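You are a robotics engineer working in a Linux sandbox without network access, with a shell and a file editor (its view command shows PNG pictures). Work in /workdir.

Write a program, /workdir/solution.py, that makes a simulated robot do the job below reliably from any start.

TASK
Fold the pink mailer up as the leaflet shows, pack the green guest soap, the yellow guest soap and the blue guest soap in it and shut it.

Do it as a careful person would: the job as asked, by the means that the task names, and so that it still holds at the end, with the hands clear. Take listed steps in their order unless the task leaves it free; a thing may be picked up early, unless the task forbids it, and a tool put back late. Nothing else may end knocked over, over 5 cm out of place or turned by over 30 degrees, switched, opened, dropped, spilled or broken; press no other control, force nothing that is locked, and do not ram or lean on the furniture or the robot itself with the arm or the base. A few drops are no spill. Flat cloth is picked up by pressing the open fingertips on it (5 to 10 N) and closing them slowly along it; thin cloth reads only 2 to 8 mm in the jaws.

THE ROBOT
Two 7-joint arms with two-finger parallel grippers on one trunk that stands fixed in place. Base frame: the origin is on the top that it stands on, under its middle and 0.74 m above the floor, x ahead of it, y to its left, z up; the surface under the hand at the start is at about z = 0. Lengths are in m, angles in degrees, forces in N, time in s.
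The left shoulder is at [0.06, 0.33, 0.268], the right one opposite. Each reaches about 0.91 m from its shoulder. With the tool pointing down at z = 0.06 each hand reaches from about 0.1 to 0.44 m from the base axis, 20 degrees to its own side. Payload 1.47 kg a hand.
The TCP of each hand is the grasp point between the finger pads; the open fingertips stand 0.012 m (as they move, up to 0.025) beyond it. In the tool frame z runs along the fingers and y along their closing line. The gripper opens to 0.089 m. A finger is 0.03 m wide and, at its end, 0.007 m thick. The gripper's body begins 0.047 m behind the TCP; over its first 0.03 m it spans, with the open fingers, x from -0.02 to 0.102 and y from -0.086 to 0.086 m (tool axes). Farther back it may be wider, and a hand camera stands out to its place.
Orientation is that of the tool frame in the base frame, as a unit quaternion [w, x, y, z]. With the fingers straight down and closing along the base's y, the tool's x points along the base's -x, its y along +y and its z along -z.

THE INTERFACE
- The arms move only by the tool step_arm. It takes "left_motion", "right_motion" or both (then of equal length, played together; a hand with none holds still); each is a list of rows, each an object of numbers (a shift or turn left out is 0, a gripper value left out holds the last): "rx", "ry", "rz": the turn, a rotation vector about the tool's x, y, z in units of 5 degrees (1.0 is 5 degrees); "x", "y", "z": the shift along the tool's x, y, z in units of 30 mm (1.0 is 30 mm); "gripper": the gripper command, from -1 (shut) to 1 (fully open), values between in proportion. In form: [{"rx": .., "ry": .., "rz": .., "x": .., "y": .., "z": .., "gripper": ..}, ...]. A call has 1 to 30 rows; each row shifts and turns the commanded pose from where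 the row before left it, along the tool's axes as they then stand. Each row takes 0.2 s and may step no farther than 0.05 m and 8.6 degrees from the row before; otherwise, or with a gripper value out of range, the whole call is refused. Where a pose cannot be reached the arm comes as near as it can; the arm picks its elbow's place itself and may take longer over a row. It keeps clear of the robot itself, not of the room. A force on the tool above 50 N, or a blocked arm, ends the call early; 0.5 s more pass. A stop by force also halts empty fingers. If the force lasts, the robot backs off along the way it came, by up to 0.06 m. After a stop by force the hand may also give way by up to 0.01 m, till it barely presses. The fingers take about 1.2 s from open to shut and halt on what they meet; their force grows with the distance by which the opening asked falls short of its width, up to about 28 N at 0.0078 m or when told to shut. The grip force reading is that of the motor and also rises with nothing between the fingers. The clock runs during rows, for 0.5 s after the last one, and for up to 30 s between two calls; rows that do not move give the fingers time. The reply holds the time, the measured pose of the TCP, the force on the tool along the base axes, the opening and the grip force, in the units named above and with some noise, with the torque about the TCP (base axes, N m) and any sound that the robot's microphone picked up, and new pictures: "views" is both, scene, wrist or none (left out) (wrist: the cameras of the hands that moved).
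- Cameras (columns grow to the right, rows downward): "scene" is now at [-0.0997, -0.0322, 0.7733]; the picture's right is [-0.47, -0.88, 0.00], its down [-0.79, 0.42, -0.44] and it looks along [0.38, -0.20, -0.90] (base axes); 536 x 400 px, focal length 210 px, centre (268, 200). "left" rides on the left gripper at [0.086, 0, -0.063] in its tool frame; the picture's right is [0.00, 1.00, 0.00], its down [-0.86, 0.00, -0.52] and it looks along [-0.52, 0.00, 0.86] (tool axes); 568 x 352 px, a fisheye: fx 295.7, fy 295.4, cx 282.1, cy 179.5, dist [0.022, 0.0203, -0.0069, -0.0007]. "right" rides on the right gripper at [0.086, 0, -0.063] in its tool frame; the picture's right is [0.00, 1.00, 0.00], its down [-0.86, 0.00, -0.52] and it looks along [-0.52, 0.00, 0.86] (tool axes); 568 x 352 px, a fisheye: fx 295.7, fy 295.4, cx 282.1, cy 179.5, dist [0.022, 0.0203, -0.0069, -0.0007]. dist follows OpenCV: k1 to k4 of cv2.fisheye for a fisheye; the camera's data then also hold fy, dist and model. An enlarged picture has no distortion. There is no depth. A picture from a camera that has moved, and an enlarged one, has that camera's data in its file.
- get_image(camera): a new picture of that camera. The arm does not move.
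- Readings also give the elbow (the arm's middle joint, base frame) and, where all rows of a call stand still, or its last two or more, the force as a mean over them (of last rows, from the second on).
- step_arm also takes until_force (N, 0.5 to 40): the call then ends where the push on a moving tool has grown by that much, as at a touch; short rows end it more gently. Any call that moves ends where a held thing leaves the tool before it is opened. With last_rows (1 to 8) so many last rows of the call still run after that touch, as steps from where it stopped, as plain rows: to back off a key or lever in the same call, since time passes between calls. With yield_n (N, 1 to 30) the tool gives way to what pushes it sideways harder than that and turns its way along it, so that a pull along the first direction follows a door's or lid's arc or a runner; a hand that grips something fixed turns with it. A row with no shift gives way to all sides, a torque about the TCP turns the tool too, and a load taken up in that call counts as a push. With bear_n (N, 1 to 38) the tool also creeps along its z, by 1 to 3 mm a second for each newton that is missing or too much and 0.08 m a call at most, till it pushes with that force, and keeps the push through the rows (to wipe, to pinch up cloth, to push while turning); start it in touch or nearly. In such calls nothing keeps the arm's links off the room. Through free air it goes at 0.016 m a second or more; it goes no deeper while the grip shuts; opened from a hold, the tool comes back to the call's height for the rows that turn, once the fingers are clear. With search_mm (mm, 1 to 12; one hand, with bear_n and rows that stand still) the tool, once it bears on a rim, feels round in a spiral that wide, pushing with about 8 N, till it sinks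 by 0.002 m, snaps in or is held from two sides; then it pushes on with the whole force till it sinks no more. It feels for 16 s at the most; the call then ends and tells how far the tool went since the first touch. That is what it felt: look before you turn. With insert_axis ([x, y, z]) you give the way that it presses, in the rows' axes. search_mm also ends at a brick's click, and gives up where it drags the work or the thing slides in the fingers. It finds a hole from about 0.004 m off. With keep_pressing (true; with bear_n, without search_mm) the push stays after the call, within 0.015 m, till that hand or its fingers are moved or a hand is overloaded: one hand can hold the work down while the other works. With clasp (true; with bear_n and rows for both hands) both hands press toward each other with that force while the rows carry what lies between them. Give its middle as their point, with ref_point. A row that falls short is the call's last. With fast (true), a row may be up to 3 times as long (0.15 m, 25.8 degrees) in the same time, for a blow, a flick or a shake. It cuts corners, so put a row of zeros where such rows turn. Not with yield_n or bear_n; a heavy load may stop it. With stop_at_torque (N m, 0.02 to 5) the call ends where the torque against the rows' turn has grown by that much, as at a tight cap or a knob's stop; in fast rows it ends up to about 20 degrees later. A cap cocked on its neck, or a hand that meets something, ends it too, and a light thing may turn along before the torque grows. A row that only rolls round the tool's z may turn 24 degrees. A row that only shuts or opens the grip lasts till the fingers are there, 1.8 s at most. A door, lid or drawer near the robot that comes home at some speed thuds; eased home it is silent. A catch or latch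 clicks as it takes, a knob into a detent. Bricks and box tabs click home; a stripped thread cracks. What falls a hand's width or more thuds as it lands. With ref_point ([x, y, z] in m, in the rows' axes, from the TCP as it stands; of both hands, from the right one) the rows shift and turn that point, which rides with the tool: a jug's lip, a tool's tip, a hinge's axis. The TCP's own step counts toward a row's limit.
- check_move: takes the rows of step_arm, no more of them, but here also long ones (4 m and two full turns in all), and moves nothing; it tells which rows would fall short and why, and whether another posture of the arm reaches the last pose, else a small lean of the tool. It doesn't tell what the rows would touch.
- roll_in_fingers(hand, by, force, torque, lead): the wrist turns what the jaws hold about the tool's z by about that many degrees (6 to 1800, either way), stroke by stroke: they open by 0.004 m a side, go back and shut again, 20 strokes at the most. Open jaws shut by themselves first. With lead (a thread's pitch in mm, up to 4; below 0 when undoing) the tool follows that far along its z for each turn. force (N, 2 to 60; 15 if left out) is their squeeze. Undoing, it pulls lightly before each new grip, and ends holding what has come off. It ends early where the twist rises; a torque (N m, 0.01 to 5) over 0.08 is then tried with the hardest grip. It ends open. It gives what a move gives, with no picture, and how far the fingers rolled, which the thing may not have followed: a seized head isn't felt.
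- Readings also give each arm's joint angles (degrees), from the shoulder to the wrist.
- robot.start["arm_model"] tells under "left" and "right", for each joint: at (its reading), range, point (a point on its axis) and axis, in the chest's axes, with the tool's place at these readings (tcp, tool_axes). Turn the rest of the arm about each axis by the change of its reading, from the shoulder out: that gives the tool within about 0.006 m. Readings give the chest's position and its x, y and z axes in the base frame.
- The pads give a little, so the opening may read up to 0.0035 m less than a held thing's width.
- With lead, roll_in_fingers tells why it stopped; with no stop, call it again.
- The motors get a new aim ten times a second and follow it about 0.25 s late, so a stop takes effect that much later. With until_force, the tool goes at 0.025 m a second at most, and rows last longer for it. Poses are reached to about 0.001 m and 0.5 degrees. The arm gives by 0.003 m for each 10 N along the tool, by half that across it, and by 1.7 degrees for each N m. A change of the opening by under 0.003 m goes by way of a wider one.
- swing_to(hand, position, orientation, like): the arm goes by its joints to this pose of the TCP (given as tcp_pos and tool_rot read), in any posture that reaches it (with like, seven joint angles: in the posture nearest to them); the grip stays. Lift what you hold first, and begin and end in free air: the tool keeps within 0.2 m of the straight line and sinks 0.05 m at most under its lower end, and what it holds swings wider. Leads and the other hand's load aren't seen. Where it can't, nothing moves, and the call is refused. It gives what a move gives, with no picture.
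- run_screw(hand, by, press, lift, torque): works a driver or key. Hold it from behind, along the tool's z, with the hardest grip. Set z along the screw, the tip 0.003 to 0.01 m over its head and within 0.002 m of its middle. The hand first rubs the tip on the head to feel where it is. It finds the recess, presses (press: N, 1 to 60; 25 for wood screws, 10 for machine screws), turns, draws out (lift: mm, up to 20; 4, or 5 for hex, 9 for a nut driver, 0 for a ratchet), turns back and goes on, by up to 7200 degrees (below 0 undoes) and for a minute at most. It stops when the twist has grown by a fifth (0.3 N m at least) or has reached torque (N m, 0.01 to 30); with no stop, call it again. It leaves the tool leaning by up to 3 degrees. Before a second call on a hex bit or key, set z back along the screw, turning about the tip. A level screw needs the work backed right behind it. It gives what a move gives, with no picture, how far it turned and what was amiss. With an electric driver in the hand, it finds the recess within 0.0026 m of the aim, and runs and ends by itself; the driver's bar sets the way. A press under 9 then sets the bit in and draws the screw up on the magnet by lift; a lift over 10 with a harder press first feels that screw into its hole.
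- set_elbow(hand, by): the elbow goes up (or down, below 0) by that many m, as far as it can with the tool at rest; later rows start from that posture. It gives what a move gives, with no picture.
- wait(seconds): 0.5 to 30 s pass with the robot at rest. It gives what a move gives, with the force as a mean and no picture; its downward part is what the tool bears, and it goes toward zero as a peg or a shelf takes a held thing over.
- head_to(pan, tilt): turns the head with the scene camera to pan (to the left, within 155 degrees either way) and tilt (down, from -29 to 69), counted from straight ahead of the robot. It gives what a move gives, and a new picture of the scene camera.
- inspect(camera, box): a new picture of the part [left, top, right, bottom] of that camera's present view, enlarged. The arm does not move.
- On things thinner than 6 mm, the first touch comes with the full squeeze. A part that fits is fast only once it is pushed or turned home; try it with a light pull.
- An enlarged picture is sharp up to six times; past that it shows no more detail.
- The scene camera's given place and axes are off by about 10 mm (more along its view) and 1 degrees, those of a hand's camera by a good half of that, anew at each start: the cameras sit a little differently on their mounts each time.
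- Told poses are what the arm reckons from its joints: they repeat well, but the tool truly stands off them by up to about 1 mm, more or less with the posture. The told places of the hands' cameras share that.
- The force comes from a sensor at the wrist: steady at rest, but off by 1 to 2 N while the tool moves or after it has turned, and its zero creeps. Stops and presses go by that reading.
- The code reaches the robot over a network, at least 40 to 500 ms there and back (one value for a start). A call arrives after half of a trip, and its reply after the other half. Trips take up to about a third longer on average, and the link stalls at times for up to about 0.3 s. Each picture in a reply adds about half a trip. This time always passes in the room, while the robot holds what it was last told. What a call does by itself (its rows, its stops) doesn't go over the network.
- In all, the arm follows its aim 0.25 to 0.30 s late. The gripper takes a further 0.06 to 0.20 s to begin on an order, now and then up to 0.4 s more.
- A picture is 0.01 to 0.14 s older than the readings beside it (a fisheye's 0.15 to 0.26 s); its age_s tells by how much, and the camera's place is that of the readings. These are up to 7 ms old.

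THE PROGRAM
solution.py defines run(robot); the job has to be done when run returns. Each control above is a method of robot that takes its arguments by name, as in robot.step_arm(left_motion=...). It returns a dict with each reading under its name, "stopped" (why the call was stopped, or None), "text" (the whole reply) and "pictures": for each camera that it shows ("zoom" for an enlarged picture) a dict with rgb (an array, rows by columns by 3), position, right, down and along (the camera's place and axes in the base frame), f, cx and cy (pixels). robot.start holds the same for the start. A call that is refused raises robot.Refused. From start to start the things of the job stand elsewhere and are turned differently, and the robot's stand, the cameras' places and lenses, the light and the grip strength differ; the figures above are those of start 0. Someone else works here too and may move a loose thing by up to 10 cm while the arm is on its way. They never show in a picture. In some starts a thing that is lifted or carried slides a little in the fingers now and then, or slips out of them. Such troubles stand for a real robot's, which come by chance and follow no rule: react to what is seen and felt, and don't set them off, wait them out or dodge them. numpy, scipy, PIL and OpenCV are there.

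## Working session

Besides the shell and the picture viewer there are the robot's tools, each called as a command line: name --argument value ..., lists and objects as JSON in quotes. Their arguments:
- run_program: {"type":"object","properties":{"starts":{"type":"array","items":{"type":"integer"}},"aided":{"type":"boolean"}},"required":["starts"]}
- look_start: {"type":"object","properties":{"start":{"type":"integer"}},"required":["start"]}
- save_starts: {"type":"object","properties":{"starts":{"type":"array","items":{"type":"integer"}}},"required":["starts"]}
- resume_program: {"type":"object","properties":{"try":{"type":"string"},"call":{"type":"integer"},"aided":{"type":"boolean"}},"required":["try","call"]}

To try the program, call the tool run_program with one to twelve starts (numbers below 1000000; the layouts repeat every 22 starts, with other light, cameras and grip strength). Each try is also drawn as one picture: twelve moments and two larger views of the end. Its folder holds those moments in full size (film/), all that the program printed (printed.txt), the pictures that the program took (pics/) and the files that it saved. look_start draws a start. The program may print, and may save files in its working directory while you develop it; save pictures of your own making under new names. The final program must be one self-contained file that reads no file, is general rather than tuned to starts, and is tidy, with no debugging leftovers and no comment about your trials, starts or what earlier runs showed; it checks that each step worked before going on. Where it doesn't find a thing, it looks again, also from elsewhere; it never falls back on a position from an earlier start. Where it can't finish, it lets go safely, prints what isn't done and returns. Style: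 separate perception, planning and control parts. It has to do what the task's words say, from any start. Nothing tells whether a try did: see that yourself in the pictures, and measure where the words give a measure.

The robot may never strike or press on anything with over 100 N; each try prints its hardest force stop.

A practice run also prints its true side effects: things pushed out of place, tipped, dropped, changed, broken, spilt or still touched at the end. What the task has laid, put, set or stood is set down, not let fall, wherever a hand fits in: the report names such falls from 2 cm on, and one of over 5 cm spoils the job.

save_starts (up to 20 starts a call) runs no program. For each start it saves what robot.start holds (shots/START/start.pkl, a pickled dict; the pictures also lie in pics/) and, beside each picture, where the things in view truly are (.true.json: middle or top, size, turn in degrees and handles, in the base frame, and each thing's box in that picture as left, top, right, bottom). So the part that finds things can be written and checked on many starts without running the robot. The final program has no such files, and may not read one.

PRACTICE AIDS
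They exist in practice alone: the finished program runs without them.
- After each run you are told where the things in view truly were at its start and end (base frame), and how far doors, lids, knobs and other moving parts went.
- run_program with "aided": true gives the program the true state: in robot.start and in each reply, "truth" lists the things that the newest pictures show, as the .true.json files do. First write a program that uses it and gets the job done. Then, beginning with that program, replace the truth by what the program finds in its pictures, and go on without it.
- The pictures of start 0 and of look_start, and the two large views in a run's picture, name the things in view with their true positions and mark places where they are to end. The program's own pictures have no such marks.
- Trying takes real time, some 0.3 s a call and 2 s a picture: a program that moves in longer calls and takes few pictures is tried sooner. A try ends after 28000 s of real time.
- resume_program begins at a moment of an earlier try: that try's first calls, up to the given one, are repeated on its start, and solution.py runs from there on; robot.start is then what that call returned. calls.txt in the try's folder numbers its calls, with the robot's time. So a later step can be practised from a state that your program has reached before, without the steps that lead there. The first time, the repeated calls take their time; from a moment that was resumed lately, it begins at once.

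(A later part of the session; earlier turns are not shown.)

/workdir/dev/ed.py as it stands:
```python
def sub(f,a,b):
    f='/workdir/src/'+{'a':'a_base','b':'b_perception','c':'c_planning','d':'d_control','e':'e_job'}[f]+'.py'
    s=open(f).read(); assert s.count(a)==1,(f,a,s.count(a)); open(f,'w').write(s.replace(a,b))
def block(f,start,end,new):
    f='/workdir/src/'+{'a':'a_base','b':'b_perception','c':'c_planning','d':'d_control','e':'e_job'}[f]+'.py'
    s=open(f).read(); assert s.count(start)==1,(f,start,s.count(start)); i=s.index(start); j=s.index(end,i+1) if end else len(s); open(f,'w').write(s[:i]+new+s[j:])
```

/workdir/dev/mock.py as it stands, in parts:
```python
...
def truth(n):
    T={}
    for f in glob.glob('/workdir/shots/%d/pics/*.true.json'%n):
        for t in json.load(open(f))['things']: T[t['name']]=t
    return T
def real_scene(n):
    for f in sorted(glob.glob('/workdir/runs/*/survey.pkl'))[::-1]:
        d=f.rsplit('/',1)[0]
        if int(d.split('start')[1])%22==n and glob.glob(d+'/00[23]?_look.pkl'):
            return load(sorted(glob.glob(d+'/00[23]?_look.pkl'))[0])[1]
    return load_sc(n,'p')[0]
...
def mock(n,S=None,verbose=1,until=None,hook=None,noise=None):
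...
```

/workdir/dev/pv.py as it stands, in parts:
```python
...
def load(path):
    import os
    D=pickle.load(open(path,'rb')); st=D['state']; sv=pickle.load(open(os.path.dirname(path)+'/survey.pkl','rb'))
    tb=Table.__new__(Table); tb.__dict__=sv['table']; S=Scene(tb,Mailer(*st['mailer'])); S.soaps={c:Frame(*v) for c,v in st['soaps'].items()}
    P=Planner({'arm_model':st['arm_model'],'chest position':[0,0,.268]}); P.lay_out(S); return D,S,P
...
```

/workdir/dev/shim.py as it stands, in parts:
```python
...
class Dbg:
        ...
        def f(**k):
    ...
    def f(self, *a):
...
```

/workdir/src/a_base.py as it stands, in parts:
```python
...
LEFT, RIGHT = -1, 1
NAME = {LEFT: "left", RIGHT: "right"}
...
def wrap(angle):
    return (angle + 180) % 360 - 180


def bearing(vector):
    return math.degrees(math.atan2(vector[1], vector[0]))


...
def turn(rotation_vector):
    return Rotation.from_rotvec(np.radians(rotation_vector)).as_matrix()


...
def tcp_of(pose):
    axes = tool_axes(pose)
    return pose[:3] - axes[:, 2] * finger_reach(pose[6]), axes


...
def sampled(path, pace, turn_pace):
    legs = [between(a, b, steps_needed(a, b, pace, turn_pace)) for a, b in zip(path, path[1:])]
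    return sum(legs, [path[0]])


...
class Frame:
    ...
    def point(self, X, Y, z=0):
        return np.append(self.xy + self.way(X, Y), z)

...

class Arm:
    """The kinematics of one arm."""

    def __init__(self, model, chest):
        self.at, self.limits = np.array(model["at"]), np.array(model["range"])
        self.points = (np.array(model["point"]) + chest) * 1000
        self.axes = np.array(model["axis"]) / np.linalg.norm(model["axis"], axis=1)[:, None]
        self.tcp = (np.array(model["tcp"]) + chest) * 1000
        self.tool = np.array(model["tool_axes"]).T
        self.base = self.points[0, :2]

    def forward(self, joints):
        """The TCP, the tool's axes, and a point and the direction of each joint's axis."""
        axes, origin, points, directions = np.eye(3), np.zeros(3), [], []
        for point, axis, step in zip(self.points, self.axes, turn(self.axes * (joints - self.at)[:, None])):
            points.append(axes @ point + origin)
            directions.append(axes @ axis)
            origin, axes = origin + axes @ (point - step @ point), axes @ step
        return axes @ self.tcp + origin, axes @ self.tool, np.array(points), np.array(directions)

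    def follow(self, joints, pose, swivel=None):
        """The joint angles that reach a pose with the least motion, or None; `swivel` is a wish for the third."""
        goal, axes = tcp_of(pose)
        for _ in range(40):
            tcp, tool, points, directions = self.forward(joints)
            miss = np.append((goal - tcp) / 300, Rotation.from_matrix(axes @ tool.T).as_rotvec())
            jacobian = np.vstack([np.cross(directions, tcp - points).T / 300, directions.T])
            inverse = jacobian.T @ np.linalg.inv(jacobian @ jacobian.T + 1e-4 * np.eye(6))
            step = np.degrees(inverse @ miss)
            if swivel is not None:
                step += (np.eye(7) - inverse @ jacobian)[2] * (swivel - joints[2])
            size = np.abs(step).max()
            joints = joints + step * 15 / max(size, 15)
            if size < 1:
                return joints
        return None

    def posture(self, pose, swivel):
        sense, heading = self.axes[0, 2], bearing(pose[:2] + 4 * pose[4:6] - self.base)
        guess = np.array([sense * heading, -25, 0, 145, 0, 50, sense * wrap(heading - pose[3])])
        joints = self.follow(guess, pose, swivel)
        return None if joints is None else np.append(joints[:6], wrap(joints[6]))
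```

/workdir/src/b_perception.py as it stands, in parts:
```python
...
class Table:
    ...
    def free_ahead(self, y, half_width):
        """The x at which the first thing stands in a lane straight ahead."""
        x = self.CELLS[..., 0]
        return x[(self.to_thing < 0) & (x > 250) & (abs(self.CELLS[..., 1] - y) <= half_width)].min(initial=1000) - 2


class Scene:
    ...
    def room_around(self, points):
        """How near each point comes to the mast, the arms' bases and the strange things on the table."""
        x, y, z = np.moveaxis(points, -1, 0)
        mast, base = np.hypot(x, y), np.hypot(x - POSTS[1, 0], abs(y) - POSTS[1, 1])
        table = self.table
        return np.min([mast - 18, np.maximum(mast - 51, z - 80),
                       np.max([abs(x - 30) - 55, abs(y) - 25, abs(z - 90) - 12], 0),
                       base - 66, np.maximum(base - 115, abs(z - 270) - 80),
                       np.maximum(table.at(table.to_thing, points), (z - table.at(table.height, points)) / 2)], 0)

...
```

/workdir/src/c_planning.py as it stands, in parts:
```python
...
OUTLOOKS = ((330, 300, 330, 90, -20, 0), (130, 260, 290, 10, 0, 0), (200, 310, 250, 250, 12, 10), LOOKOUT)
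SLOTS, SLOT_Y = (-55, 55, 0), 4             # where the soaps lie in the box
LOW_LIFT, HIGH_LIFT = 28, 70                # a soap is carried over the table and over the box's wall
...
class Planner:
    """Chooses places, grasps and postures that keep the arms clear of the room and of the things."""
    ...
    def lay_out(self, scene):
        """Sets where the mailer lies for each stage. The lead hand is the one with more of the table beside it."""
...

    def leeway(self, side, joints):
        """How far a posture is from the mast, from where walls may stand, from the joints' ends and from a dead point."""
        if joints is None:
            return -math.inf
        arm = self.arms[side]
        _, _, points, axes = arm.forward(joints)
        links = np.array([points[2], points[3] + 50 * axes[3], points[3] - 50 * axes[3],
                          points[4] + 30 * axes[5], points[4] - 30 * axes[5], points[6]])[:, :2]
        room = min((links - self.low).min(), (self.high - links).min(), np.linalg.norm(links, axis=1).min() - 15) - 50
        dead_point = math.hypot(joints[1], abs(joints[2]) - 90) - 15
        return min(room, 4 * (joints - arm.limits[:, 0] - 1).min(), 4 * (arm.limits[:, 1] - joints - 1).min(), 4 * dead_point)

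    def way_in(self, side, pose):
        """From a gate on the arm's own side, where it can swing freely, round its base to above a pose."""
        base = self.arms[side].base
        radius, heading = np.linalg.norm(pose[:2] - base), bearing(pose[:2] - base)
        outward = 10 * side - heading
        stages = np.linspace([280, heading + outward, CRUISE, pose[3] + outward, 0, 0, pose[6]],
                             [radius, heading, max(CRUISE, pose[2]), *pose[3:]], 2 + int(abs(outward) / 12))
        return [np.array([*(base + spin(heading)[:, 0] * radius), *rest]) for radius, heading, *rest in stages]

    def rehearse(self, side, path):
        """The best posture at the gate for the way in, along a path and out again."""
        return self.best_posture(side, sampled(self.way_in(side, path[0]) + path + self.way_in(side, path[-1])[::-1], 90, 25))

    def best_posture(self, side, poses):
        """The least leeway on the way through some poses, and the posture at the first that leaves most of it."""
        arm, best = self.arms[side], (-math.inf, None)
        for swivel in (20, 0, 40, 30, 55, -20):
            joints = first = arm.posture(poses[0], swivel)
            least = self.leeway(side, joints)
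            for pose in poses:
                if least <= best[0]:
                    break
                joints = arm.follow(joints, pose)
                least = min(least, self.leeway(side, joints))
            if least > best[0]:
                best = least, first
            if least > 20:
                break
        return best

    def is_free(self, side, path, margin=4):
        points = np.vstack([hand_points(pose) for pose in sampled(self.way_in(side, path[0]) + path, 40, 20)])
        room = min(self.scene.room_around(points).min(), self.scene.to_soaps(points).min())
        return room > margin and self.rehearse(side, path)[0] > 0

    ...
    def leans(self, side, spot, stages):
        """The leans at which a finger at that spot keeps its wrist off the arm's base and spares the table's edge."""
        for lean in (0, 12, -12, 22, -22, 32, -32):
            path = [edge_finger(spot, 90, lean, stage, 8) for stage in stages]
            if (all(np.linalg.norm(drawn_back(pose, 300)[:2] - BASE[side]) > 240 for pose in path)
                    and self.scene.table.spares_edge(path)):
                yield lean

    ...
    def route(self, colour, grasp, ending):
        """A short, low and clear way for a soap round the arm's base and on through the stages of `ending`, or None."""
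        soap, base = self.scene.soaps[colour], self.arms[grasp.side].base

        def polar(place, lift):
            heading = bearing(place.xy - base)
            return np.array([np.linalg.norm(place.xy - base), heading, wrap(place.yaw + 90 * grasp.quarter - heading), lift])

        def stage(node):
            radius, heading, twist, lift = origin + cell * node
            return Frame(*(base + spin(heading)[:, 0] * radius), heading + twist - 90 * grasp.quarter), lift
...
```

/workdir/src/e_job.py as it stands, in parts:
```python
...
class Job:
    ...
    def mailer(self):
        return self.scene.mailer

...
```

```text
start 13: the program ran to its end; ended at 61 s after 31 calls; force stops 0; side effects: none; picture: runs/095_start13/film.png
truly, at the start (base frame, m): pink mailer middle [0.146, -0.118, 0.002], turned -68.0 degrees; green guest soap middle [0.104, 0.143, 0.01], turned 48.0 degrees; pink mailer inside top [0.15, -0.116, 0.003], turned -68.0 degrees; yellow guest soap middle [0.284, 0.232, 0.01], turned -72.0 degrees; blue guest soap middle [0.224, -0.389, 0.01], turned -42.0 degrees; mailer leaflet middle [0.512, -0.21, 0.133], turned -94.0 degrees; pink mailer tuck flap middle [0.357, -0.034, 0.002], turned to -0.0 degrees (shut 90.0, open 0.0); pink mailer lid middle [0.29, -0.061, 0.002], turned to -0.0 degrees (shut 90.0, open 0.0); pink mailer right inner wall middle [0.215, -0.293, 0.002], turned to 0.0 degrees (shut 90.0, open 0.0); pink mailer right lid wing middle [0.331, -0.164, 0.002], turned to 0.0 degrees (shut 90.0, open 0.0); pink mailer right back ear middle [0.262, -0.203, 0.002], turned to 0.0 degrees (shut 90.0, open 0.0); pink mailer right wall top middle [0.205, -0.266, 0.002], turned to 0.0 degrees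 (shut 90.0, open 0.0); pink mailer left lid wing middle [0.249, 0.043, 0.002], turned to 0.0 degrees (shut 90.0, open 0.0); coffee soap bar middle [0.378, 0.23, 0.029], turned -92.0 degrees; pink mailer right outer wall middle [0.194, -0.238, 0.002], turned to -0.0 degrees (shut 90.0, open 0.0); pink mailer back wall middle [0.219, -0.089, 0.002], turned to -0.0 degrees (shut 90.0, open 0.0)
truly, at the end (base frame, m): pink mailer middle [0.146, -0.118, 0.002], turned -68.0 degrees; green guest soap middle [0.104, 0.143, 0.01], turned 48.0 degrees; pink mailer inside top [0.15, -0.116, 0.003], turned -68.0 degrees; yellow guest soap middle [0.284, 0.232, 0.01], turned -72.0 degrees; blue guest soap middle [0.224, -0.389, 0.01], turned -42.0 degrees; coffee soap bar middle [0.378, 0.23, 0.029], turned -92.0 degrees; mailer leaflet middle [0.512, -0.21, 0.133], turned -94.0 degrees; pink mailer right back ear middle [0.262, -0.203, 0.002], turned to 0.0 degrees (shut 90.0, open 0.0); pink mailer right lid wing middle [0.331, -0.164, 0.002], turned to 0.0 degrees (shut 90.0, open 0.0); pink mailer right inner wall middle [0.215, -0.293, 0.002], turned to 0.0 degrees (shut 90.0, open 0.0); pink mailer right wall top middle [0.205, -0.266, 0.002], turned to 0.0 degrees (shut 90.0, open 0.0); pink mailer right outer wall middle [0.194, -0.238, 0.002], turned to -0.0 degrees (shut 90.0, open 0.0); pink mailer back wall middle [0.219, -0.089, 0.002], turned to -0.0 degrees (shut 90.0, open 0.0); pink mailer right front ear middle [0.12, -0.259, 0.002], turned to -0.0 degrees (shut 90.0, open 0.0); pink mailer lid middle [0.29, -0.061, 0.002], turned to -0.0 degrees (shut 90.0, open 0.0); pink mailer left lid wing middle [0.249, 0.043, 0.002], turned to 0.0 degrees (shut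 90.0, open 0.0)
truly, parts that move: pink mailer tuck flap turns from 90 (shut) to 0 (open) degrees: -0 at the start, -0 to -0 on the way, -0 at the end; pink mailer lid turns from 90 (shut) to 0 (open) degrees: -0 at the start, -0 to -0 on the way, -0 at the end; pink mailer right inner wall turns from 90 (shut) to 0 (open) degrees: 0 at the start, 0 to 0 on the way, 0 at the end; pink mailer right lid wing turns from 90 (shut) to 0 (open) degrees: 0 at the start, 0 to 0 on the way, 0 at the end; pink mailer right back ear turns from 90 (shut) to 0 (open) degrees: 0 at the start, 0 to 0 on the way, 0 at the end; pink mailer right wall top turns from 90 (shut) to 0 (open) degrees: 0 at the start, 0 to 0 on the way, 0 at the end; pink mailer left lid wing turns from 90 (shut) to 0 (open) degrees: 0 at the start, 0 to 0 on the way, 0 at the end; pink mailer right outer wall turns from 90 (shut) to 0 (open) degrees: -0 at the start, -0 to -0 on the way, -0 at the end
Not done, nor anything after it: dev stop.

start 15: the program ran to its end; ended at 51 s after 31 calls; force stops 0; side effects: none; picture: runs/095_start15/film.png
truly, at the start (base frame, m): pink mailer middle [0.145, -0.091, 0.002], turned -69.0 degrees; green guest soap middle [0.244, 0.174, 0.01], turned 36.0 degrees; pink mailer inside top [0.149, -0.09, 0.003], turned -69.0 degrees; yellow guest soap middle [0.104, 0.168, 0.01], turned -33.0 degrees; blue guest soap middle [0.209, -0.464, 0.01], turned -15.0 degrees; mailer leaflet middle [0.482, -0.213, 0.133], turned -104.0 degrees; pink mailer tuck flap middle [0.357, -0.009, 0.002], turned to -0.0 degrees (shut 90.0, open 0.0); pink mailer right inner wall middle [0.213, -0.267, 0.002], turned to 0.0 degrees (shut 90.0,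 open 0.0); pink mailer right lid wing middle [0.33, -0.139, 0.002], turned to 0.0 degrees (shut 90.0, open 0.0); pink mailer lid middle [0.289, -0.035, 0.002], turned to -0.0 degrees (shut 90.0, open 0.0); pink mailer right wall top middle [0.203, -0.24, 0.002], turned to 0.0 degrees (shut 90.0, open 0.0); pink mailer right back ear middle [0.261, -0.177, 0.002], turned to 0.0 degrees (shut 90.0, open 0.0); pink mailer right outer wall middle [0.192, -0.212, 0.002], turned to -0.0 degrees (shut 90.0, open 0.0); pink mailer left lid wing middle [0.249, 0.069, 0.002], turned to 0.0 degrees (shut 90.0, open 0.0); coffee soap bar middle [0.378, 0.23, 0.029], turned -92.0 degrees; pink mailer back wall middle [0.218, -0.063, 0.002], turned to -0.0 degrees (shut 90.0, open 0.0)
truly, at the end (base frame, m): pink mailer middle [0.145, -0.091, 0.002], turned -69.0 degrees; green guest soap middle [0.244, 0.174, 0.01], turned 36.0 degrees; pink mailer inside top [0.149, -0.09, 0.003], turned -69.0 degrees; yellow guest soap middle [0.104, 0.168, 0.01], turned -33.0 degrees; blue guest soap middle [0.209, -0.464, 0.01], turned -15.0 degrees; mailer leaflet middle [0.482, -0.213, 0.133], turned -104.0 degrees; coffee soap bar middle [0.378, 0.23, 0.029], turned -92.0 degrees; pink mailer right back ear middle [0.261, -0.177, 0.002], turned to 0.0 degrees (shut 90.0, open 0.0); pink mailer right inner wall middle [0.213, -0.267, 0.002], turned to 0.0 degrees (shut 90.0, open 0.0); pink mailer right wall top middle [0.203, -0.24, 0.002], turned to 0.0 degrees (shut 90.0, open 0.0); pink mailer right lid wing middle [0.33, -0.139, 0.002], turned to 0.0 degrees (shut 90.0, open 0.0); pink mailer right outer wall middle [0.192, -0.212, 0.002], turned to -0.0 degrees (shut 90.0, open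 0.0); pink mailer left lid wing middle [0.249, 0.069, 0.002], turned to 0.0 degrees (shut 90.0, open 0.0); pink mailer right front ear middle [0.118, -0.233, 0.002], turned to -0.0 degrees (shut 90.0, open 0.0); pink mailer back wall middle [0.218, -0.063, 0.002], turned to -0.0 degrees (shut 90.0, open 0.0); pink mailer lid middle [0.289, -0.035, 0.002], turned to -0.0 degrees (shut 90.0, open 0.0)
truly, parts that move: pink mailer tuck flap turns from 90 (shut) to 0 (open) degrees: -0 at the start, -0 to -0 on the way, -0 at the end; pink mailer right inner wall turns from 90 (shut) to 0 (open) degrees: 0 at the start, 0 to 0 on the way, 0 at the end; pink mailer right lid wing turns from 90 (shut) to 0 (open) degrees: 0 at the start, 0 to 0 on the way, 0 at the end; pink mailer lid turns from 90 (shut) to 0 (open) degrees: -0 at the start, -0 to -0 on the way, -0 at the end; pink mailer right wall top turns from 90 (shut) to 0 (open) degrees: 0 at the start, 0 to 0 on the way, 0 at the end; pink mailer right back ear turns from 90 (shut) to 0 (open) degrees: 0 at the start, 0 to 0 on the way, 0 at the end; pink mailer right outer wall turns from 90 (shut) to 0 (open) degrees: -0 at the start, -0 to -0 on the way, -0 at the end; pink mailer left lid wing turns from 90 (shut) to 0 (open) degrees: 0 at the start, 0 to 0 on the way, 0 at the end
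Not done, nor anything after it: dev stop.

start 17: the program ran to its end; ended at 54 s after 31 calls; force stops 0; side effects: none; picture: runs/095_start17/film.png
truly, at the start (base frame, m): pink mailer middle [0.146, -0.009, 0.002], turned -96.0 degrees; green guest soap middle [0.308, 0.194, 0.01], turned 11.0 degrees; pink mailer inside top [0.15, -0.009, 0.003], turned -96.0 degrees; yellow guest soap middle [0.191, 0.273, 0.01], turned -173.0 degrees; blue guest soap middle [0.37, -0.271, 0.01], turned -147.0 degrees; coffee soap bar middle [0.378, 0.33, 0.029], turned -92.0 degrees; mailer leaflet middle [0.503, 0.03, 0.133], turned -81.0 degrees; pink mailer tuck flap middle [0.372, -0.033, 0.002], turned to -0.0 degrees (shut 90.0, open 0.0); pink mailer right lid wing middle [0.289, -0.136, 0.002], turned to 0.0 degrees (shut 90.0, open 0.0); pink mailer lid middle [0.3, -0.025, 0.002], turned to -0.0 degrees (shut 90.0, open 0.0); pink mailer right back ear middle [0.209, -0.139, 0.002], turned to 0.0 degrees (shut 90.0, open 0.0); pink mailer back wall middle [0.224, -0.017, 0.002], turned to -0.0 degrees (shut 90.0, open 0.0); pink mailer left lid wing middle [0.312, 0.085, 0.002], turned to 0.0 degrees (shut 90.0, open 0.0); pink mailer left back ear middle [0.235, 0.105, 0.002], turned to 0.0 degrees (shut 90.0, open 0.0); pink mailer left inner wall middle [0.166, 0.179, 0.002], turned to 0.0 degrees (shut 90.0, open 0.0); pink mailer right outer wall middle [0.132, -0.138, 0.002], turned to -0.0 degrees (shut 90.0, open 0.0)
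truly, at the end (base frame, m): pink mailer middle [0.146, -0.009, 0.002], turned -96.0 degrees; green guest soap middle [0.308, 0.194, 0.01], turned 11.0 degrees; pink mailer inside top [0.15, -0.009, 0.003], turned -96.0 degrees; yellow guest soap middle [0.191, 0.273, 0.01], turned -173.0 degrees; blue guest soap middle [0.37, -0.271, 0.01], turned -147.0 degrees; coffee soap bar middle [0.378, 0.33, 0.029], turned -92.0 degrees; pink mailer right lid wing middle [0.289, -0.136, 0.002], turned to 0.0 degrees (shut 90.0, open 0.0); pink mailer right back ear middle [0.209, -0.139, 0.002], turned to 0.0 degrees (shut 90.0, open 0.0); pink mailer left inner wall middle [0.166, 0.179, 0.002], turned to 0.0 degrees (shut 90.0, open 0.0); pink mailer left back ear middle [0.235, 0.105, 0.002], turned to 0.0 degrees (shut 90.0, open 0.0); pink mailer left lid wing middle [0.312, 0.085, 0.002], turned to 0.0 degrees (shut 90.0, open 0.0); pink mailer left wall top middle [0.163, 0.15, 0.002], turned to -0.0 degrees (shut 90.0, open 0.0); pink mailer right inner wall middle [0.126, -0.197, 0.002], turned to 0.0 degrees (shut 90.0, open 0.0); mailer leaflet middle [0.503, 0.03, 0.133], turned -81.0 degrees; pink mailer right wall top middle [0.129, -0.168, 0.002], turned to 0.0 degrees (shut 90.0, open 0.0); pink mailer left outer wall middle [0.16, 0.12, 0.002], turned to -0.0 degrees (shut 90.0, open 0.0)
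truly, parts that move: pink mailer tuck flap turns from 90 (shut) to 0 (open) degrees: -0 at the start, -0 to -0 on the way, -0 at the end; pink mailer right lid wing turns from 90 (shut) to 0 (open) degrees: 0 at the start, 0 to 0 on the way, 0 at the end; pink mailer lid turns from 90 (shut) to 0 (open) degrees: -0 at the start, -0 to -0 on the way, -0 at the end; pink mailer right back ear turns from 90 (shut) to 0 (open) degrees: 0 at the start, 0 to 0 on the way, 0 at the end; pink mailer back wall turns from 90 (shut) to 0 (open) degrees: -0 at the start, -0 to -0 on the way, -0 at the end; pink mailer left lid wing turns from 90 (shut) to 0 (open) degrees: 0 at the start, 0 to 0 on the way, 0 at the end; pink mailer left back ear turns from 90 (shut) to 0 (open) degrees: 0 at the start, 0 to 0 on the way, 0 at the end; pink mailer left inner wall turns from 90 (shut) to 0 (open) degrees: 0 at the start, 0 to 0 on the way, 0 at the end
Not done, nor anything after it: dev stop.

start 18: the program ran to its end; ended at 52 s after 31 calls; force stops 0; side effects: none; picture: runs/095_start18/film.png
truly, at the start (base frame, m): pink mailer middle [0.125, 0.064, 0.002], turned -83.0 degrees; green guest soap middle [0.159, 0.512, 0.01], turned -73.0 degrees; pink mailer inside top [0.129, 0.065, 0.003], turned -83.0 degrees; yellow guest soap middle [0.05, 0.492, 0.01], turned -137.0 degrees; blue guest soap middle [0.275, -0.238, 0.01], turned -85.0 degrees; mailer leaflet middle [0.493, 0.171, 0.133], turned -97.0 degrees; pink mailer tuck flap middle [0.35, 0.091, 0.002], turned to -0.0 degrees (shut 90.0, open 0.0); pink mailer lid middle [0.278, 0.082, 0.002], turned to 0.0 degrees (shut 90.0, open 0.0); pink mailer right lid wing middle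 [0.292, -0.028, 0.002], turned to 0.0 degrees (shut 90.0, open 0.0); pink mailer left lid wing middle [0.266, 0.193, 0.002], turned to 0.0 degrees (shut 90.0, open 0.0); pink mailer back wall middle [0.202, 0.073, 0.002], turned to 0.0 degrees (shut 90.0, open 0.0); pink mailer right back ear middle [0.215, -0.048, 0.002], turned to 0.0 degrees (shut 90.0, open 0.0); pink mailer left back ear middle [0.187, 0.194, 0.002], turned to 0.0 degrees (shut 90.0, open 0.0)
truly, at the end (base frame, m): pink mailer middle [0.125, 0.064, 0.002], turned -83.0 degrees; green guest soap middle [0.159, 0.512, 0.01], turned -73.0 degrees; pink mailer inside top [0.129, 0.065, 0.003], turned -83.0 degrees; yellow guest soap middle [0.05, 0.492, 0.01], turned -137.0 degrees; blue guest soap middle [0.275, -0.238, 0.01], turned -85.0 degrees; mailer leaflet middle [0.493, 0.171, 0.133], turned -97.0 degrees; pink mailer left lid wing middle [0.266, 0.193, 0.002], turned to 0.0 degrees (shut 90.0, open 0.0); pink mailer left back ear middle [0.187, 0.194, 0.002], turned to 0.0 degrees (shut 90.0, open 0.0); pink mailer tuck flap middle [0.35, 0.091, 0.002], turned to -0.0 degrees (shut 90.0, open 0.0); pink mailer lid middle [0.278, 0.082, 0.002], turned to 0.0 degrees (shut 90.0, open 0.0); pink mailer left wall top middle [0.106, 0.223, 0.002], turned to -0.0 degrees (shut 90.0, open 0.0); pink mailer back wall middle [0.202, 0.073, 0.002], turned to 0.0 degrees (shut 90.0, open 0.0); pink mailer right inner wall middle [0.147, -0.123, 0.002], turned to -0.0 degrees (shut 90.0, open 0.0); pink mailer left outer wall middle [0.11, 0.193, 0.002], turned to -0.0 degrees (shut 90.0, open 0.0); pink mailer left inner wall middle [0.103, 0.252, 0.002], turned to -0.0 degrees (shut 90.0,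 open 0.0); pink mailer right back ear middle [0.215, -0.048, 0.002], turned to 0.0 degrees (shut 90.0, open 0.0)
truly, parts that move: pink mailer tuck flap turns from 90 (shut) to 0 (open) degrees: -0 at the start, -0 to -0 on the way, -0 at the end; pink mailer lid turns from 90 (shut) to 0 (open) degrees: 0 at the start, 0 to 0 on the way, 0 at the end; pink mailer right lid wing turns from 90 (shut) to 0 (open) degrees: 0 at the start, 0 to 0 on the way, 0 at the end; pink mailer left lid wing turns from 90 (shut) to 0 (open) degrees: 0 at the start, 0 to 0 on the way, 0 at the end; pink mailer back wall turns from 90 (shut) to 0 (open) degrees: 0 at the start, 0 to 0 on the way, 0 at the end; pink mailer right back ear turns from 90 (shut) to 0 (open) degrees: 0 at the start, 0 to 0 on the way, 0 at the end; pink mailer left back ear turns from 90 (shut) to 0 (open) degrees: 0 at the start, 0 to 0 on the way, 0 at the end; pink mailer left inner wall turns from 90 (shut) to 0 (open) degrees: -0 at the start, -0 to -0 on the way, -0 at the end
Not done, nor anything after it: dev stop.

start 20: the program ran to its end; ended at 51 s after 31 calls; force stops 0; side effects: none; picture: runs/095_start20/film.png
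truly, at the start (base frame, m): pink mailer middle [0.134, 0.133, 0.002], turned -98.0 degrees; green guest soap middle [0.178, 0.525, 0.01], turned -72.0 degrees; pink mailer inside top [0.138, 0.132, 0.003], turned -98.0 degrees; yellow guest soap middle [0.289, 0.393, 0.01], turned 166.0 degrees; blue guest soap middle [0.284, -0.109, 0.01], turned 164.0 degrees; mailer leaflet middle [0.494, 0.103, 0.133], turned -91.0 degrees; coffee soap bar middle [0.378, 0.53, 0.029], turned -92.0 degrees; pink mailer tuck flap middle [0.36, 0.102, 0.002], turned to -0.0 degrees (shut 90.0, open 0.0); pink mailer right lid wing middle [0.273, 0.002, 0.002], turned to 0.0 degrees (shut 90.0, open 0.0); pink mailer lid middle [0.287, 0.112, 0.002], turned to -0.0 degrees (shut 90.0, open 0.0); pink mailer left lid wing middle [0.303, 0.222, 0.002], turned to 0.0 degrees (shut 90.0, open 0.0); pink mailer right back ear middle [0.194, 0.001, 0.002], turned to 0.0 degrees (shut 90.0, open 0.0); pink mailer back wall middle [0.212, 0.122, 0.002], turned to -0.0 degrees (shut 90.0, open 0.0)
truly, at the end (base frame, m): pink mailer middle [0.134, 0.133, 0.002], turned -98.0 degrees; green guest soap middle [0.178, 0.525, 0.01], turned -72.0 degrees; pink mailer inside top [0.138, 0.132, 0.003], turned -98.0 degrees; yellow guest soap middle [0.289, 0.393, 0.01], turned 166.0 degrees; blue guest soap middle [0.284, -0.109, 0.01], turned 164.0 degrees; pink mailer left lid wing middle [0.303, 0.222, 0.002], turned to 0.0 degrees (shut 90.0, open 0.0); mailer leaflet middle [0.494, 0.103, 0.133], turned -91.0 degrees; pink mailer left back ear middle [0.227, 0.244, 0.002], turned to 0.0 degrees (shut 90.0, open 0.0); pink mailer lid middle [0.287, 0.112, 0.002], turned to -0.0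 degrees (shut 90.0, open 0.0); pink mailer left outer wall middle [0.152, 0.262, 0.002], turned to -0.0 degrees (shut 90.0, open 0.0); pink mailer back wall middle [0.212, 0.122, 0.002], turned to -0.0 degrees (shut 90.0, open 0.0); pink mailer tuck flap middle [0.36, 0.102, 0.002], turned to -0.0 degrees (shut 90.0, open 0.0); pink mailer left wall top middle [0.156, 0.291, 0.002], turned to -0.0 degrees (shut 90.0, open 0.0); pink mailer left inner wall middle [0.16, 0.32, 0.002], turned to 0.0 degrees (shut 90.0, open 0.0); pink mailer left front ear middle [0.075, 0.264, 0.002], turned to -0.0 degrees (shut 90.0, open 0.0); pink mailer right lid wing middle [0.273, 0.002, 0.002], turned to 0.0 degrees (shut 90.0, open 0.0)
truly, parts that move: pink mailer tuck flap turns from 90 (shut) to 0 (open) degrees: -0 at the start, -0 to -0 on the way, -0 at the end; pink mailer right lid wing turns from 90 (shut) to 0 (open) degrees: 0 at the start, 0 to 0 on the way, 0 at the end; pink mailer lid turns from 90 (shut) to 0 (open) degrees: -0 at the start, -0 to -0 on the way, -0 at the end; pink mailer left lid wing turns from 90 (shut) to 0 (open) degrees: 0 at the start, 0 to 0 on the way, 0 at the end; pink mailer right back ear turns from 90 (shut) to 0 (open) degrees: 0 at the start, 0 to 0 on the way, 0 at the end; pink mailer back wall turns from 90 (shut) to 0 (open) degrees: -0 at the start, -0 to -0 on the way, -0 at the end; pink mailer left back ear turns from 90 (shut) to 0 (open) degrees: 0 at the start, 0 to 0 on the way, 0 at the end; pink mailer left inner wall turns from 90 (shut) to 0 (open) degrees: 0 at the start, 0 to 0 on the way, 0 at the end
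Not done, nor anything after it: dev stop.

start 21: the program ran to its end; ended at 50 s after 31 calls; force stops 0; side effects: none; picture: runs/095_start21/film.png
truly, at the start (base frame, m): pink mailer middle [0.133, 0.114, 0.002], turned -84.0 degrees; green guest soap middle [0.255, 0.354, 0.01], turned 51.0 degrees; pink mailer inside top [0.137, 0.114, 0.003], turned -84.0 degrees; yellow guest soap middle [0.125, 0.482, 0.01], turned 91.0 degrees; blue guest soap middle [0.272, -0.146, 0.01], turned -18.0 degrees; mailer leaflet middle [0.468, 0.23, 0.133], turned -79.0 degrees; pink mailer tuck flap middle [0.359, 0.137, 0.002], turned to -0.0 degrees (shut 90.0, open 0.0); pink mailer right lid wing middle [0.299, 0.019, 0.002], turned to 0.0 degrees (shut 90.0, open 0.0); pink mailer lid middle [0.287, 0.129, 0.002], turned to -0.0 degrees (shut 90.0, open 0.0); coffee soap bar middle [0.378, 0.53, 0.029], turned -92.0 degrees; pink mailer right back ear middle [0.222, 0.0, 0.002], turned to 0.0 degrees (shut 90.0, open 0.0); pink mailer back wall middle [0.211, 0.122, 0.002], turned to -0.0 degrees (shut 90.0, open 0.0); pink mailer left lid wing middle [0.276, 0.24, 0.002], turned to 0.0 degrees (shut 90.0, open 0.0); pink mailer right outer wall middle [0.146, -0.016, 0.002], turned to -0.0 degrees (shut 90.0, open 0.0); pink mailer left back ear middle [0.197, 0.243, 0.002], turned to 0.0 degrees (shut 90.0, open 0.0); pink mailer right wall top middle [0.149, -0.045, 0.002], turned to 0.0 degrees (shut 90.0, open 0.0)
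truly, at the end (base frame, m): pink mailer middle [0.133, 0.114, 0.002], turned -84.0 degrees; green guest soap middle [0.255, 0.354, 0.01], turned 51.0 degrees; pink mailer inside top [0.137, 0.114, 0.003], turned -84.0 degrees; yellow guest soap middle [0.125, 0.482, 0.01], turned 91.0 degrees; blue guest soap middle [0.272, -0.146, 0.01], turned -18.0 degrees; mailer leaflet middle [0.468, 0.23, 0.133], turned -79.0 degrees; pink mailer left lid wing middle [0.276, 0.24, 0.002], turned to 0.0 degrees (shut 90.0, open 0.0); pink mailer left back ear middle [0.197, 0.243, 0.002], turned to 0.0 degrees (shut 90.0, open 0.0); pink mailer lid middle [0.287, 0.129, 0.002], turned to -0.0 degrees (shut 90.0, open 0.0); pink mailer tuck flap middle [0.359, 0.137, 0.002], turned to -0.0 degrees (shut 90.0, open 0.0); pink mailer back wall middle [0.211, 0.122, 0.002], turned to -0.0 degrees (shut 90.0, open 0.0); pink mailer left outer wall middle [0.12, 0.243, 0.002], turned to -0.0 degrees (shut 90.0, open 0.0); pink mailer left wall top middle [0.117, 0.273, 0.002], turned to -0.0 degrees (shut 90.0, open 0.0); pink mailer left inner wall middle [0.114, 0.301, 0.002], turned to 0.0 degrees (shut 90.0, open 0.0); pink mailer right lid wing middle [0.299, 0.019, 0.002], turned to 0.0 degrees (shut 90.0, open 0.0); pink mailer right inner wall middle [0.152, -0.074, 0.002], turned to 0.0 degrees (shut 90.0, open 0.0)
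truly, parts that move: pink mailer tuck flap turns from 90 (shut) to 0 (open) degrees: -0 at the start, -0 to -0 on the way, -0 at the end; pink mailer right lid wing turns from 90 (shut) to 0 (open) degrees: 0 at the start, 0 to 0 on the way, 0 at the end; pink mailer lid turns from 90 (shut) to 0 (open) degrees: -0 at the start, -0 to -0 on the way, -0 at the end; pink mailer right back ear turns from 90 (shut) to 0 (open) degrees: 0 at the start, 0 to 0 on the way, 0 at the end; pink mailer back wall turns from 90 (shut) to 0 (open) degrees: -0 at the start, -0 to -0 on the way, -0 at the end; pink mailer left lid wing turns from 90 (shut) to 0 (open) degrees: 0 at the start, 0 to 0 on the way, 0 at the end; pink mailer right outer wall turns from 90 (shut) to 0 (open) degrees: -0 at the start, -0 to -0 on the way, -0 at the end; pink mailer left back ear turns from 90 (shut) to 0 (open) degrees: 0 at the start, 0 to 0 on the way, 0 at the end
Not done, nor anything after it: dev stop.
```

```bash
cd /workdir; cat > /tmp/t6.py <<'EOF'
exec(open('dev/mock.py').read())
for n in range(22):
    S=real_scene(n); P=Planner(pickle.load(open(f'/workdir/shots/{n}/start.pkl','rb'))); P.lay_out(S); T=truth(n)
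    print(n,'tbl',S.table.low.round().astype(int),S.table.high.round().astype(int),NAME[P.lead][0],'M',np.r_[S.mailer.xy,wrap(S.mailer.yaw)].round().astype(int),[np.r_[f.xy,wrap(2*f.yaw)/2].round().astype(int).tolist() for c,f in S.soaps.items()],'x',[int(P.stations[k].xy[0]) for k in ('flat','lid','front',1,'shut')],'foot',int(S.table.free_ahead(0,300)))
for s in NAME: a=P.arms[s]; print(a.limits.tolist()); 
j=np.zeros(7); print(P.arms[RIGHT].forward(j)[2].round().tolist(), P.arms[RIGHT].forward(j)[3].round(2).tolist(), P.arms[RIGHT].forward(j)[0])
print(P.arms[LEFT].forward(j)[3].round(2).tolist())
EOF
python3 /tmp/t6.py
```

```text
0 tbl [ -28 -808] [628 512] r M [ 108 -159  -77] [[140, 206, -88], [284, 79, 16], [160, -507, -11]] x [100, 190, 240, 255, 245] foot 362
1 tbl [ -32 -760] [624 560] r M [ 143 -133  -84] [[296, 122, 48], [20, 219, -42], [251, -337, 53]] x [100, 190, 240, 255, 245] foot 362
2 tbl [ -28 -804] [632 508] r M [ 126 -131  -96] [[252, 125, 36], [136, 158, -84], [264, -460, -90]] x [100, 190, 240, 255, 245] foot 362
3 tbl [-376 -456] [280 856] l M [146 171  92] [[163, -277, -15], [148, -142, -7], [98, 500, -23]] x [104, 190, 234, 234, 234] foot 998
4 tbl [ -32 -508] [628 808] l M [108 146 -87] [[262, 402, 34], [160, 478, -18], [111, -175, -46]] x [100, 190, 240, 255, 245] foot 374
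5 tbl [-368 -856] [280 456] r M [ 142 -133   71] [[72, -490, -76], [228, -482, 17], [110, 123, -65]] x [105, 190, 235, 235, 235] foot 998
6 tbl [ -32 -508] [624 812] l M [113 103 -91] [[219, 371, 34], [106, 474, 71], [331, -159, -48]] x [70, 184, 240, 255, 245] foot 362
7 tbl [-320 -808] [332 508] r M [ 165 -118  110] [[60, -510, -57], [187, -508, -57], [4, 118, -84]] x [156, 190, 240, 255, 245] foot 998
8 tbl [ -28 -612] [628 708] l M [126  61 -96] [[290, 352, 81], [208, 346, -86], [171, -202, -1]] x [100, 190, 240, 255, 245] foot 386
9 tbl [ -28 -508] [624 808] l M [111 151 -95] [[216, 473, 45], [58, 536, -13], [221, -76, 37]] x [46, 168, 240, 255, 245] foot 326
10 tbl [ -28 -808] [624 508] r M [ 135 -137  -95] [[300, 117, 10], [96, 171, -84], [258, -416, -82]] x [98, 190, 240, 255, 245] foot 362
11 tbl [ -32 -804] [628 512] r M [ 154 -144  -93] [[270, 62, -88], [94, 179, 65], [196, -431, 47]] x [100, 190, 240, 255, 245] foot 362
12 tbl [ -28 -412] [628 904] l M [156 151 -59] [[234, 553, 45], [132, 662, 75], [348, -22, -76]] x [100, 190, 240, 255, 245] foot 410
13 tbl [ -28 -808] [620 508] r M [ 146 -117  -68] [[105, 143, 48], [284, 232, -73], [224, -388, -43]] x [100, 190, 240, 255, 245] foot 362
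14 tbl [-372 -756] [320 560] r M [ 178 -127  109] [[95, -468, 61], [212, -414, -77], [58, 166, -73]] x [145, 190, 240, 255, 245] foot 998
15 tbl [ -28 -807] [620 507] r M [145 -91 -69] [[244, 174, 35], [104, 168, -34], [208, -464, -15]] x [100, 190, 240, 255, 245] foot 362
16 tbl [ -36 -708] [628 608] r M [144 -46 -87] [[342, 171, 45], [182, 255, 5], [218, -325, -59]] x [100, 190, 240, 255, 245] foot 362
17 tbl [ -29 -708] [624 608] r M [146  -9 -96] [[308, 193, 10], [192, 272, 7], [370, -270, 34]] x [100, 190, 240, 255, 245] foot 362
18 tbl [ -36 -508] [628 812] l M [126  65 -83] [[163, 512, -72], [52, 493, 43], [274, -236, -86]] x [86, 190, 240, 255, 245] foot 378
19 tbl [-276 -756] [380 560] r M [211 -78 102] [[199, -414, 26], [290, -406, 83], [225, 336, 30]] x [100, 190, 240, 255, 245] foot 998
20 tbl [ -30 -508] [624 808] l M [134 132 -98] [[177, 524, -73], [288, 392, -14], [284, -108, -17]] x [100, 190, 240, 255, 245] foot 394
21 tbl [ -32 -508] [624 812] l M [133 114 -84] [[255, 352, 50], [136, 478, -90], [272, -146, -18]] x [100, 190, 240, 255, 245] foot 358
[[-175.0, 175.0], [-116.0, 118.0], [-175.0, 175.0], [-3.0, 181.0], [-175.0, 175.0], [-95.0, 178.0], [-175.0, 175.0]]
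[[-175.0, 175.0], [-116.0, 118.0], [-175.0, 175.0], [-3.0, 181.0], [-175.0, 175.0], [-95.0, 178.0], [-175.0, 175.0]]
[[60.0, -330.0, 268.0], [60.0, -330.0, 268.0], [60.0, -330.0, 561.0], [113.0, -330.0, 561.0], [35.0, -330.0, 904.0], [35.0, -330.0, 904.0], [-41.0, -330.0, 1001.0]] [[0.0, 0.0, 1.0], [0.0, 1.0, 0.0], [0.0, 0.0, 1.0], [0.0, 1.0, -0.0], [-0.0, -0.0, 1.0], [-0.0, 1.0, 0.0], [0.0, -0.0, 1.0]] [ -40.81 -329.91 1150.43]
[[0.0, 0.0, -1.0], [0.0, 1.0, 0.0], [0.0, -0.0, -1.0], [-0.0, 1.0, 0.0], [0.0, 0.0, -1.0], [-0.0, 1.0, 0.0], [0.0, 0.0, -1.0]]
```

```bash
cd /workdir && cp -r src keep/src_095 && cat > /tmp/e1.py <<'EOF'
import sys; sys.path.insert(0,'dev'); from ed import *
s=open('src/a_base.py').read()
s=s[:s.index('class Arm:')]+'''class Arm:
    """The kinematics of one arm, worked out for several postures at once: one row of joint angles each."""

    def __init__(self, model, chest):
        self.at, self.limits = np.array(model["at"]), np.array(model["range"])
        self.points = (np.array([*model["point"], model["tcp"]]) + chest) * 1000
        self.axes = np.array(model["axis"]) / np.linalg.norm(model["axis"], axis=1)[:, None]
        self.tool = np.array(model["tool_axes"]).T

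    def forward(self, joints):
        """A point on each joint's axis and then the TCP, the direction of each axis, and the tool's axes."""
        steps = turn((self.axes * (joints - self.at)[..., None]).reshape(-1, 3)).reshape(-1, 7, 3, 3)
        turns = np.stack(list(itertools.accumulate(steps.swapaxes(0, 1), np.matmul)), 1)
        links, axes = (np.einsum("nkij,kj->nki", turns, rest) for rest in (np.diff(self.points, axis=0), self.axes))
        return np.cumsum(np.insert(links, 0, self.points[0], 1), 1), axes, turns[:, -1] @ self.tool

    def follow(self, joints, pose, swivels=None):
        """The postures that reach a pose with the least motion, and which of them do reach it.

        `swivels` are wishes for the third joint, which sets how far the elbow leans.
        """
        goal, wanted = tcp_of(pose)
        for _ in range(8 if swivels is None else 30):
            points, axes, tool = self.forward(joints)
            miss = np.hstack([(goal - points[:, -1]) / 300, Rotation.from_matrix(wanted @ tool.swapaxes(1, 2)).as_rotvec()])
            effect = np.dstack([np.cross(axes, points[:, -1:] - points[:, :-1]) / 300, axes])
            jacobian = effect.swapaxes(1, 2)
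            inverse = effect @ np.linalg.inv(jacobian @ effect + 1e-4 * np.eye(6))
            step = np.degrees(inverse @ miss[..., None])[..., 0]
            if swivels is not None:
                step += (np.eye(7) - inverse @ jacobian)[:, 2] * (swivels - joints[:, 2])[:, None]
            size = np.abs(step).max(1)
            joints = joints + step * 15 / np.maximum(size, 15)[:, None]
            if size.max() < 1:
                break
        return joints, size < 1

    def postures(self, pose, swivels):
        sense, heading = self.axes[0, 2], bearing(pose[:2] + 4 * pose[4:6] - self.points[0, :2])
        guess = [sense * heading, -25, 0, 145, 0, 50, sense * wrap(heading - pose[3])]
        joints, reached = self.follow(np.tile(guess, (len(swivels), 1)), pose, swivels)
        joints[:, 6] = wrap(joints[:, 6])
        return joints, reached

    def play(self, joints):
        """How many degrees a posture is from the joints' ends, from folding onto itself and from a dead point."""
        ends = np.minimum(joints - self.limits[:, 0], self.limits[:, 1] - joints).min(1)
        _, shoulder, swivel, elbow, roll, *_ = joints.T
        folding = self.limits[3, 1] - elbow - 0.25 * np.maximum(swivel - 15, 0) - 0.06 * np.maximum(roll, 0)
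        return np.min([ends - 1, folding - 1, np.hypot(shoulder, abs(swivel) - 90) - 15], 0)
'''
open('src/a_base.py','w').write(s)
block('c','    def leeway(self, side, joints):','    def way_in(self','''    def leeway(self, side, joints):
        """How far postures are from the mast, the other arm, where walls may stand and what the joints allow."""
        arm = self.arms[side]
        points, axes, _ = arm.forward(joints)
        (*_, upper, elbow, wrist, _, hand, _), axes = points.swapaxes(0, 1), axes.swapaxes(0, 1)
        links = np.array([upper, elbow + 50 * axes[3], elbow - 50 * axes[3], *np.linspace(elbow, wrist, 5)[1:-1],
                          wrist + 30 * axes[5], wrist - 30 * axes[5], hand])[..., :2]
        room = [(links - self.low).min(2), (self.high - links).min(2), np.linalg.norm(links, axis=2) - 15,
                215 - side * links[..., 1]]
        return np.minimum(np.min(room, (0, 1)) - 50, 4 * arm.play(joints))

''')
block('c','    def rehearse(self','    def is_free(self','''    def rehearse(self, side, path):
        """The best posture at the gate for the way in, along a path and out again."""
        trip = self.way_in(side, path[0]) + path + self.way_in(side, path[-1])[::-1]
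        return self.best_posture(side, sampled(trip, 45, 15))

    def best_posture(self, side, poses):
        """The least leeway on the way through some poses, and the posture at the first that leaves most of it."""
        arm = self.arms[side]
        first, reached = arm.postures(poses[0], SWIVELS)
        joints, least = first.copy(), np.where(reached, 30.0, -100)
        for pose in poses:
            going = least > -40
            if going.any():
                joints[going], reached = arm.follow(joints[going], pose)
                least[going] = np.where(reached, np.minimum(least[going], self.leeway(side, joints[going])), -100)
        least[1:] = np.minimum(least[1:], least[:-1] + 5)           # a swing may end a little short of its swivel
        best = np.argmax(least - 0.1 * abs(SWIVELS - 20))
        return least[best], first[best]

''')
sub('c','SLOTS, SLOT_Y =','SWIVELS = np.arange(-30, 61, 5)             # the leans of the elbow to choose from\nSLOTS, SLOT_Y =')
s=open('src/c_planning.py').read().replace('self.arms[side].base','BASE[side]').replace('self.arms[grasp.side].base','BASE[grasp.side]'); open('src/c_planning.py','w').write(s)
sub('b','base - 66,','base - 82,')
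EOF
cat dev/ed.py; python3 /tmp/e1.py; grep -n "\.base\b" src/*.py
```

```text
def sub(f,a,b):
    f='/workdir/src/'+{'a':'a_base','b':'b_perception','c':'c_planning','d':'d_control','e':'e_job'}[f]+'.py'
    s=open(f).read(); assert s.count(a)==1,(f,a,s.count(a)); open(f,'w').write(s.replace(a,b))
def block(f,start,end,new):
    f='/workdir/src/'+{'a':'a_base','b':'b_perception','c':'c_planning','d':'d_control','e':'e_job'}[f]+'.py'
    s=open(f).read(); assert s.count(start)==1,(f,start,s.count(start)); i=s.index(start); j=s.index(end,i+1) if end else len(s); open(f,'w').write(s[:i]+new+s[j:])
```

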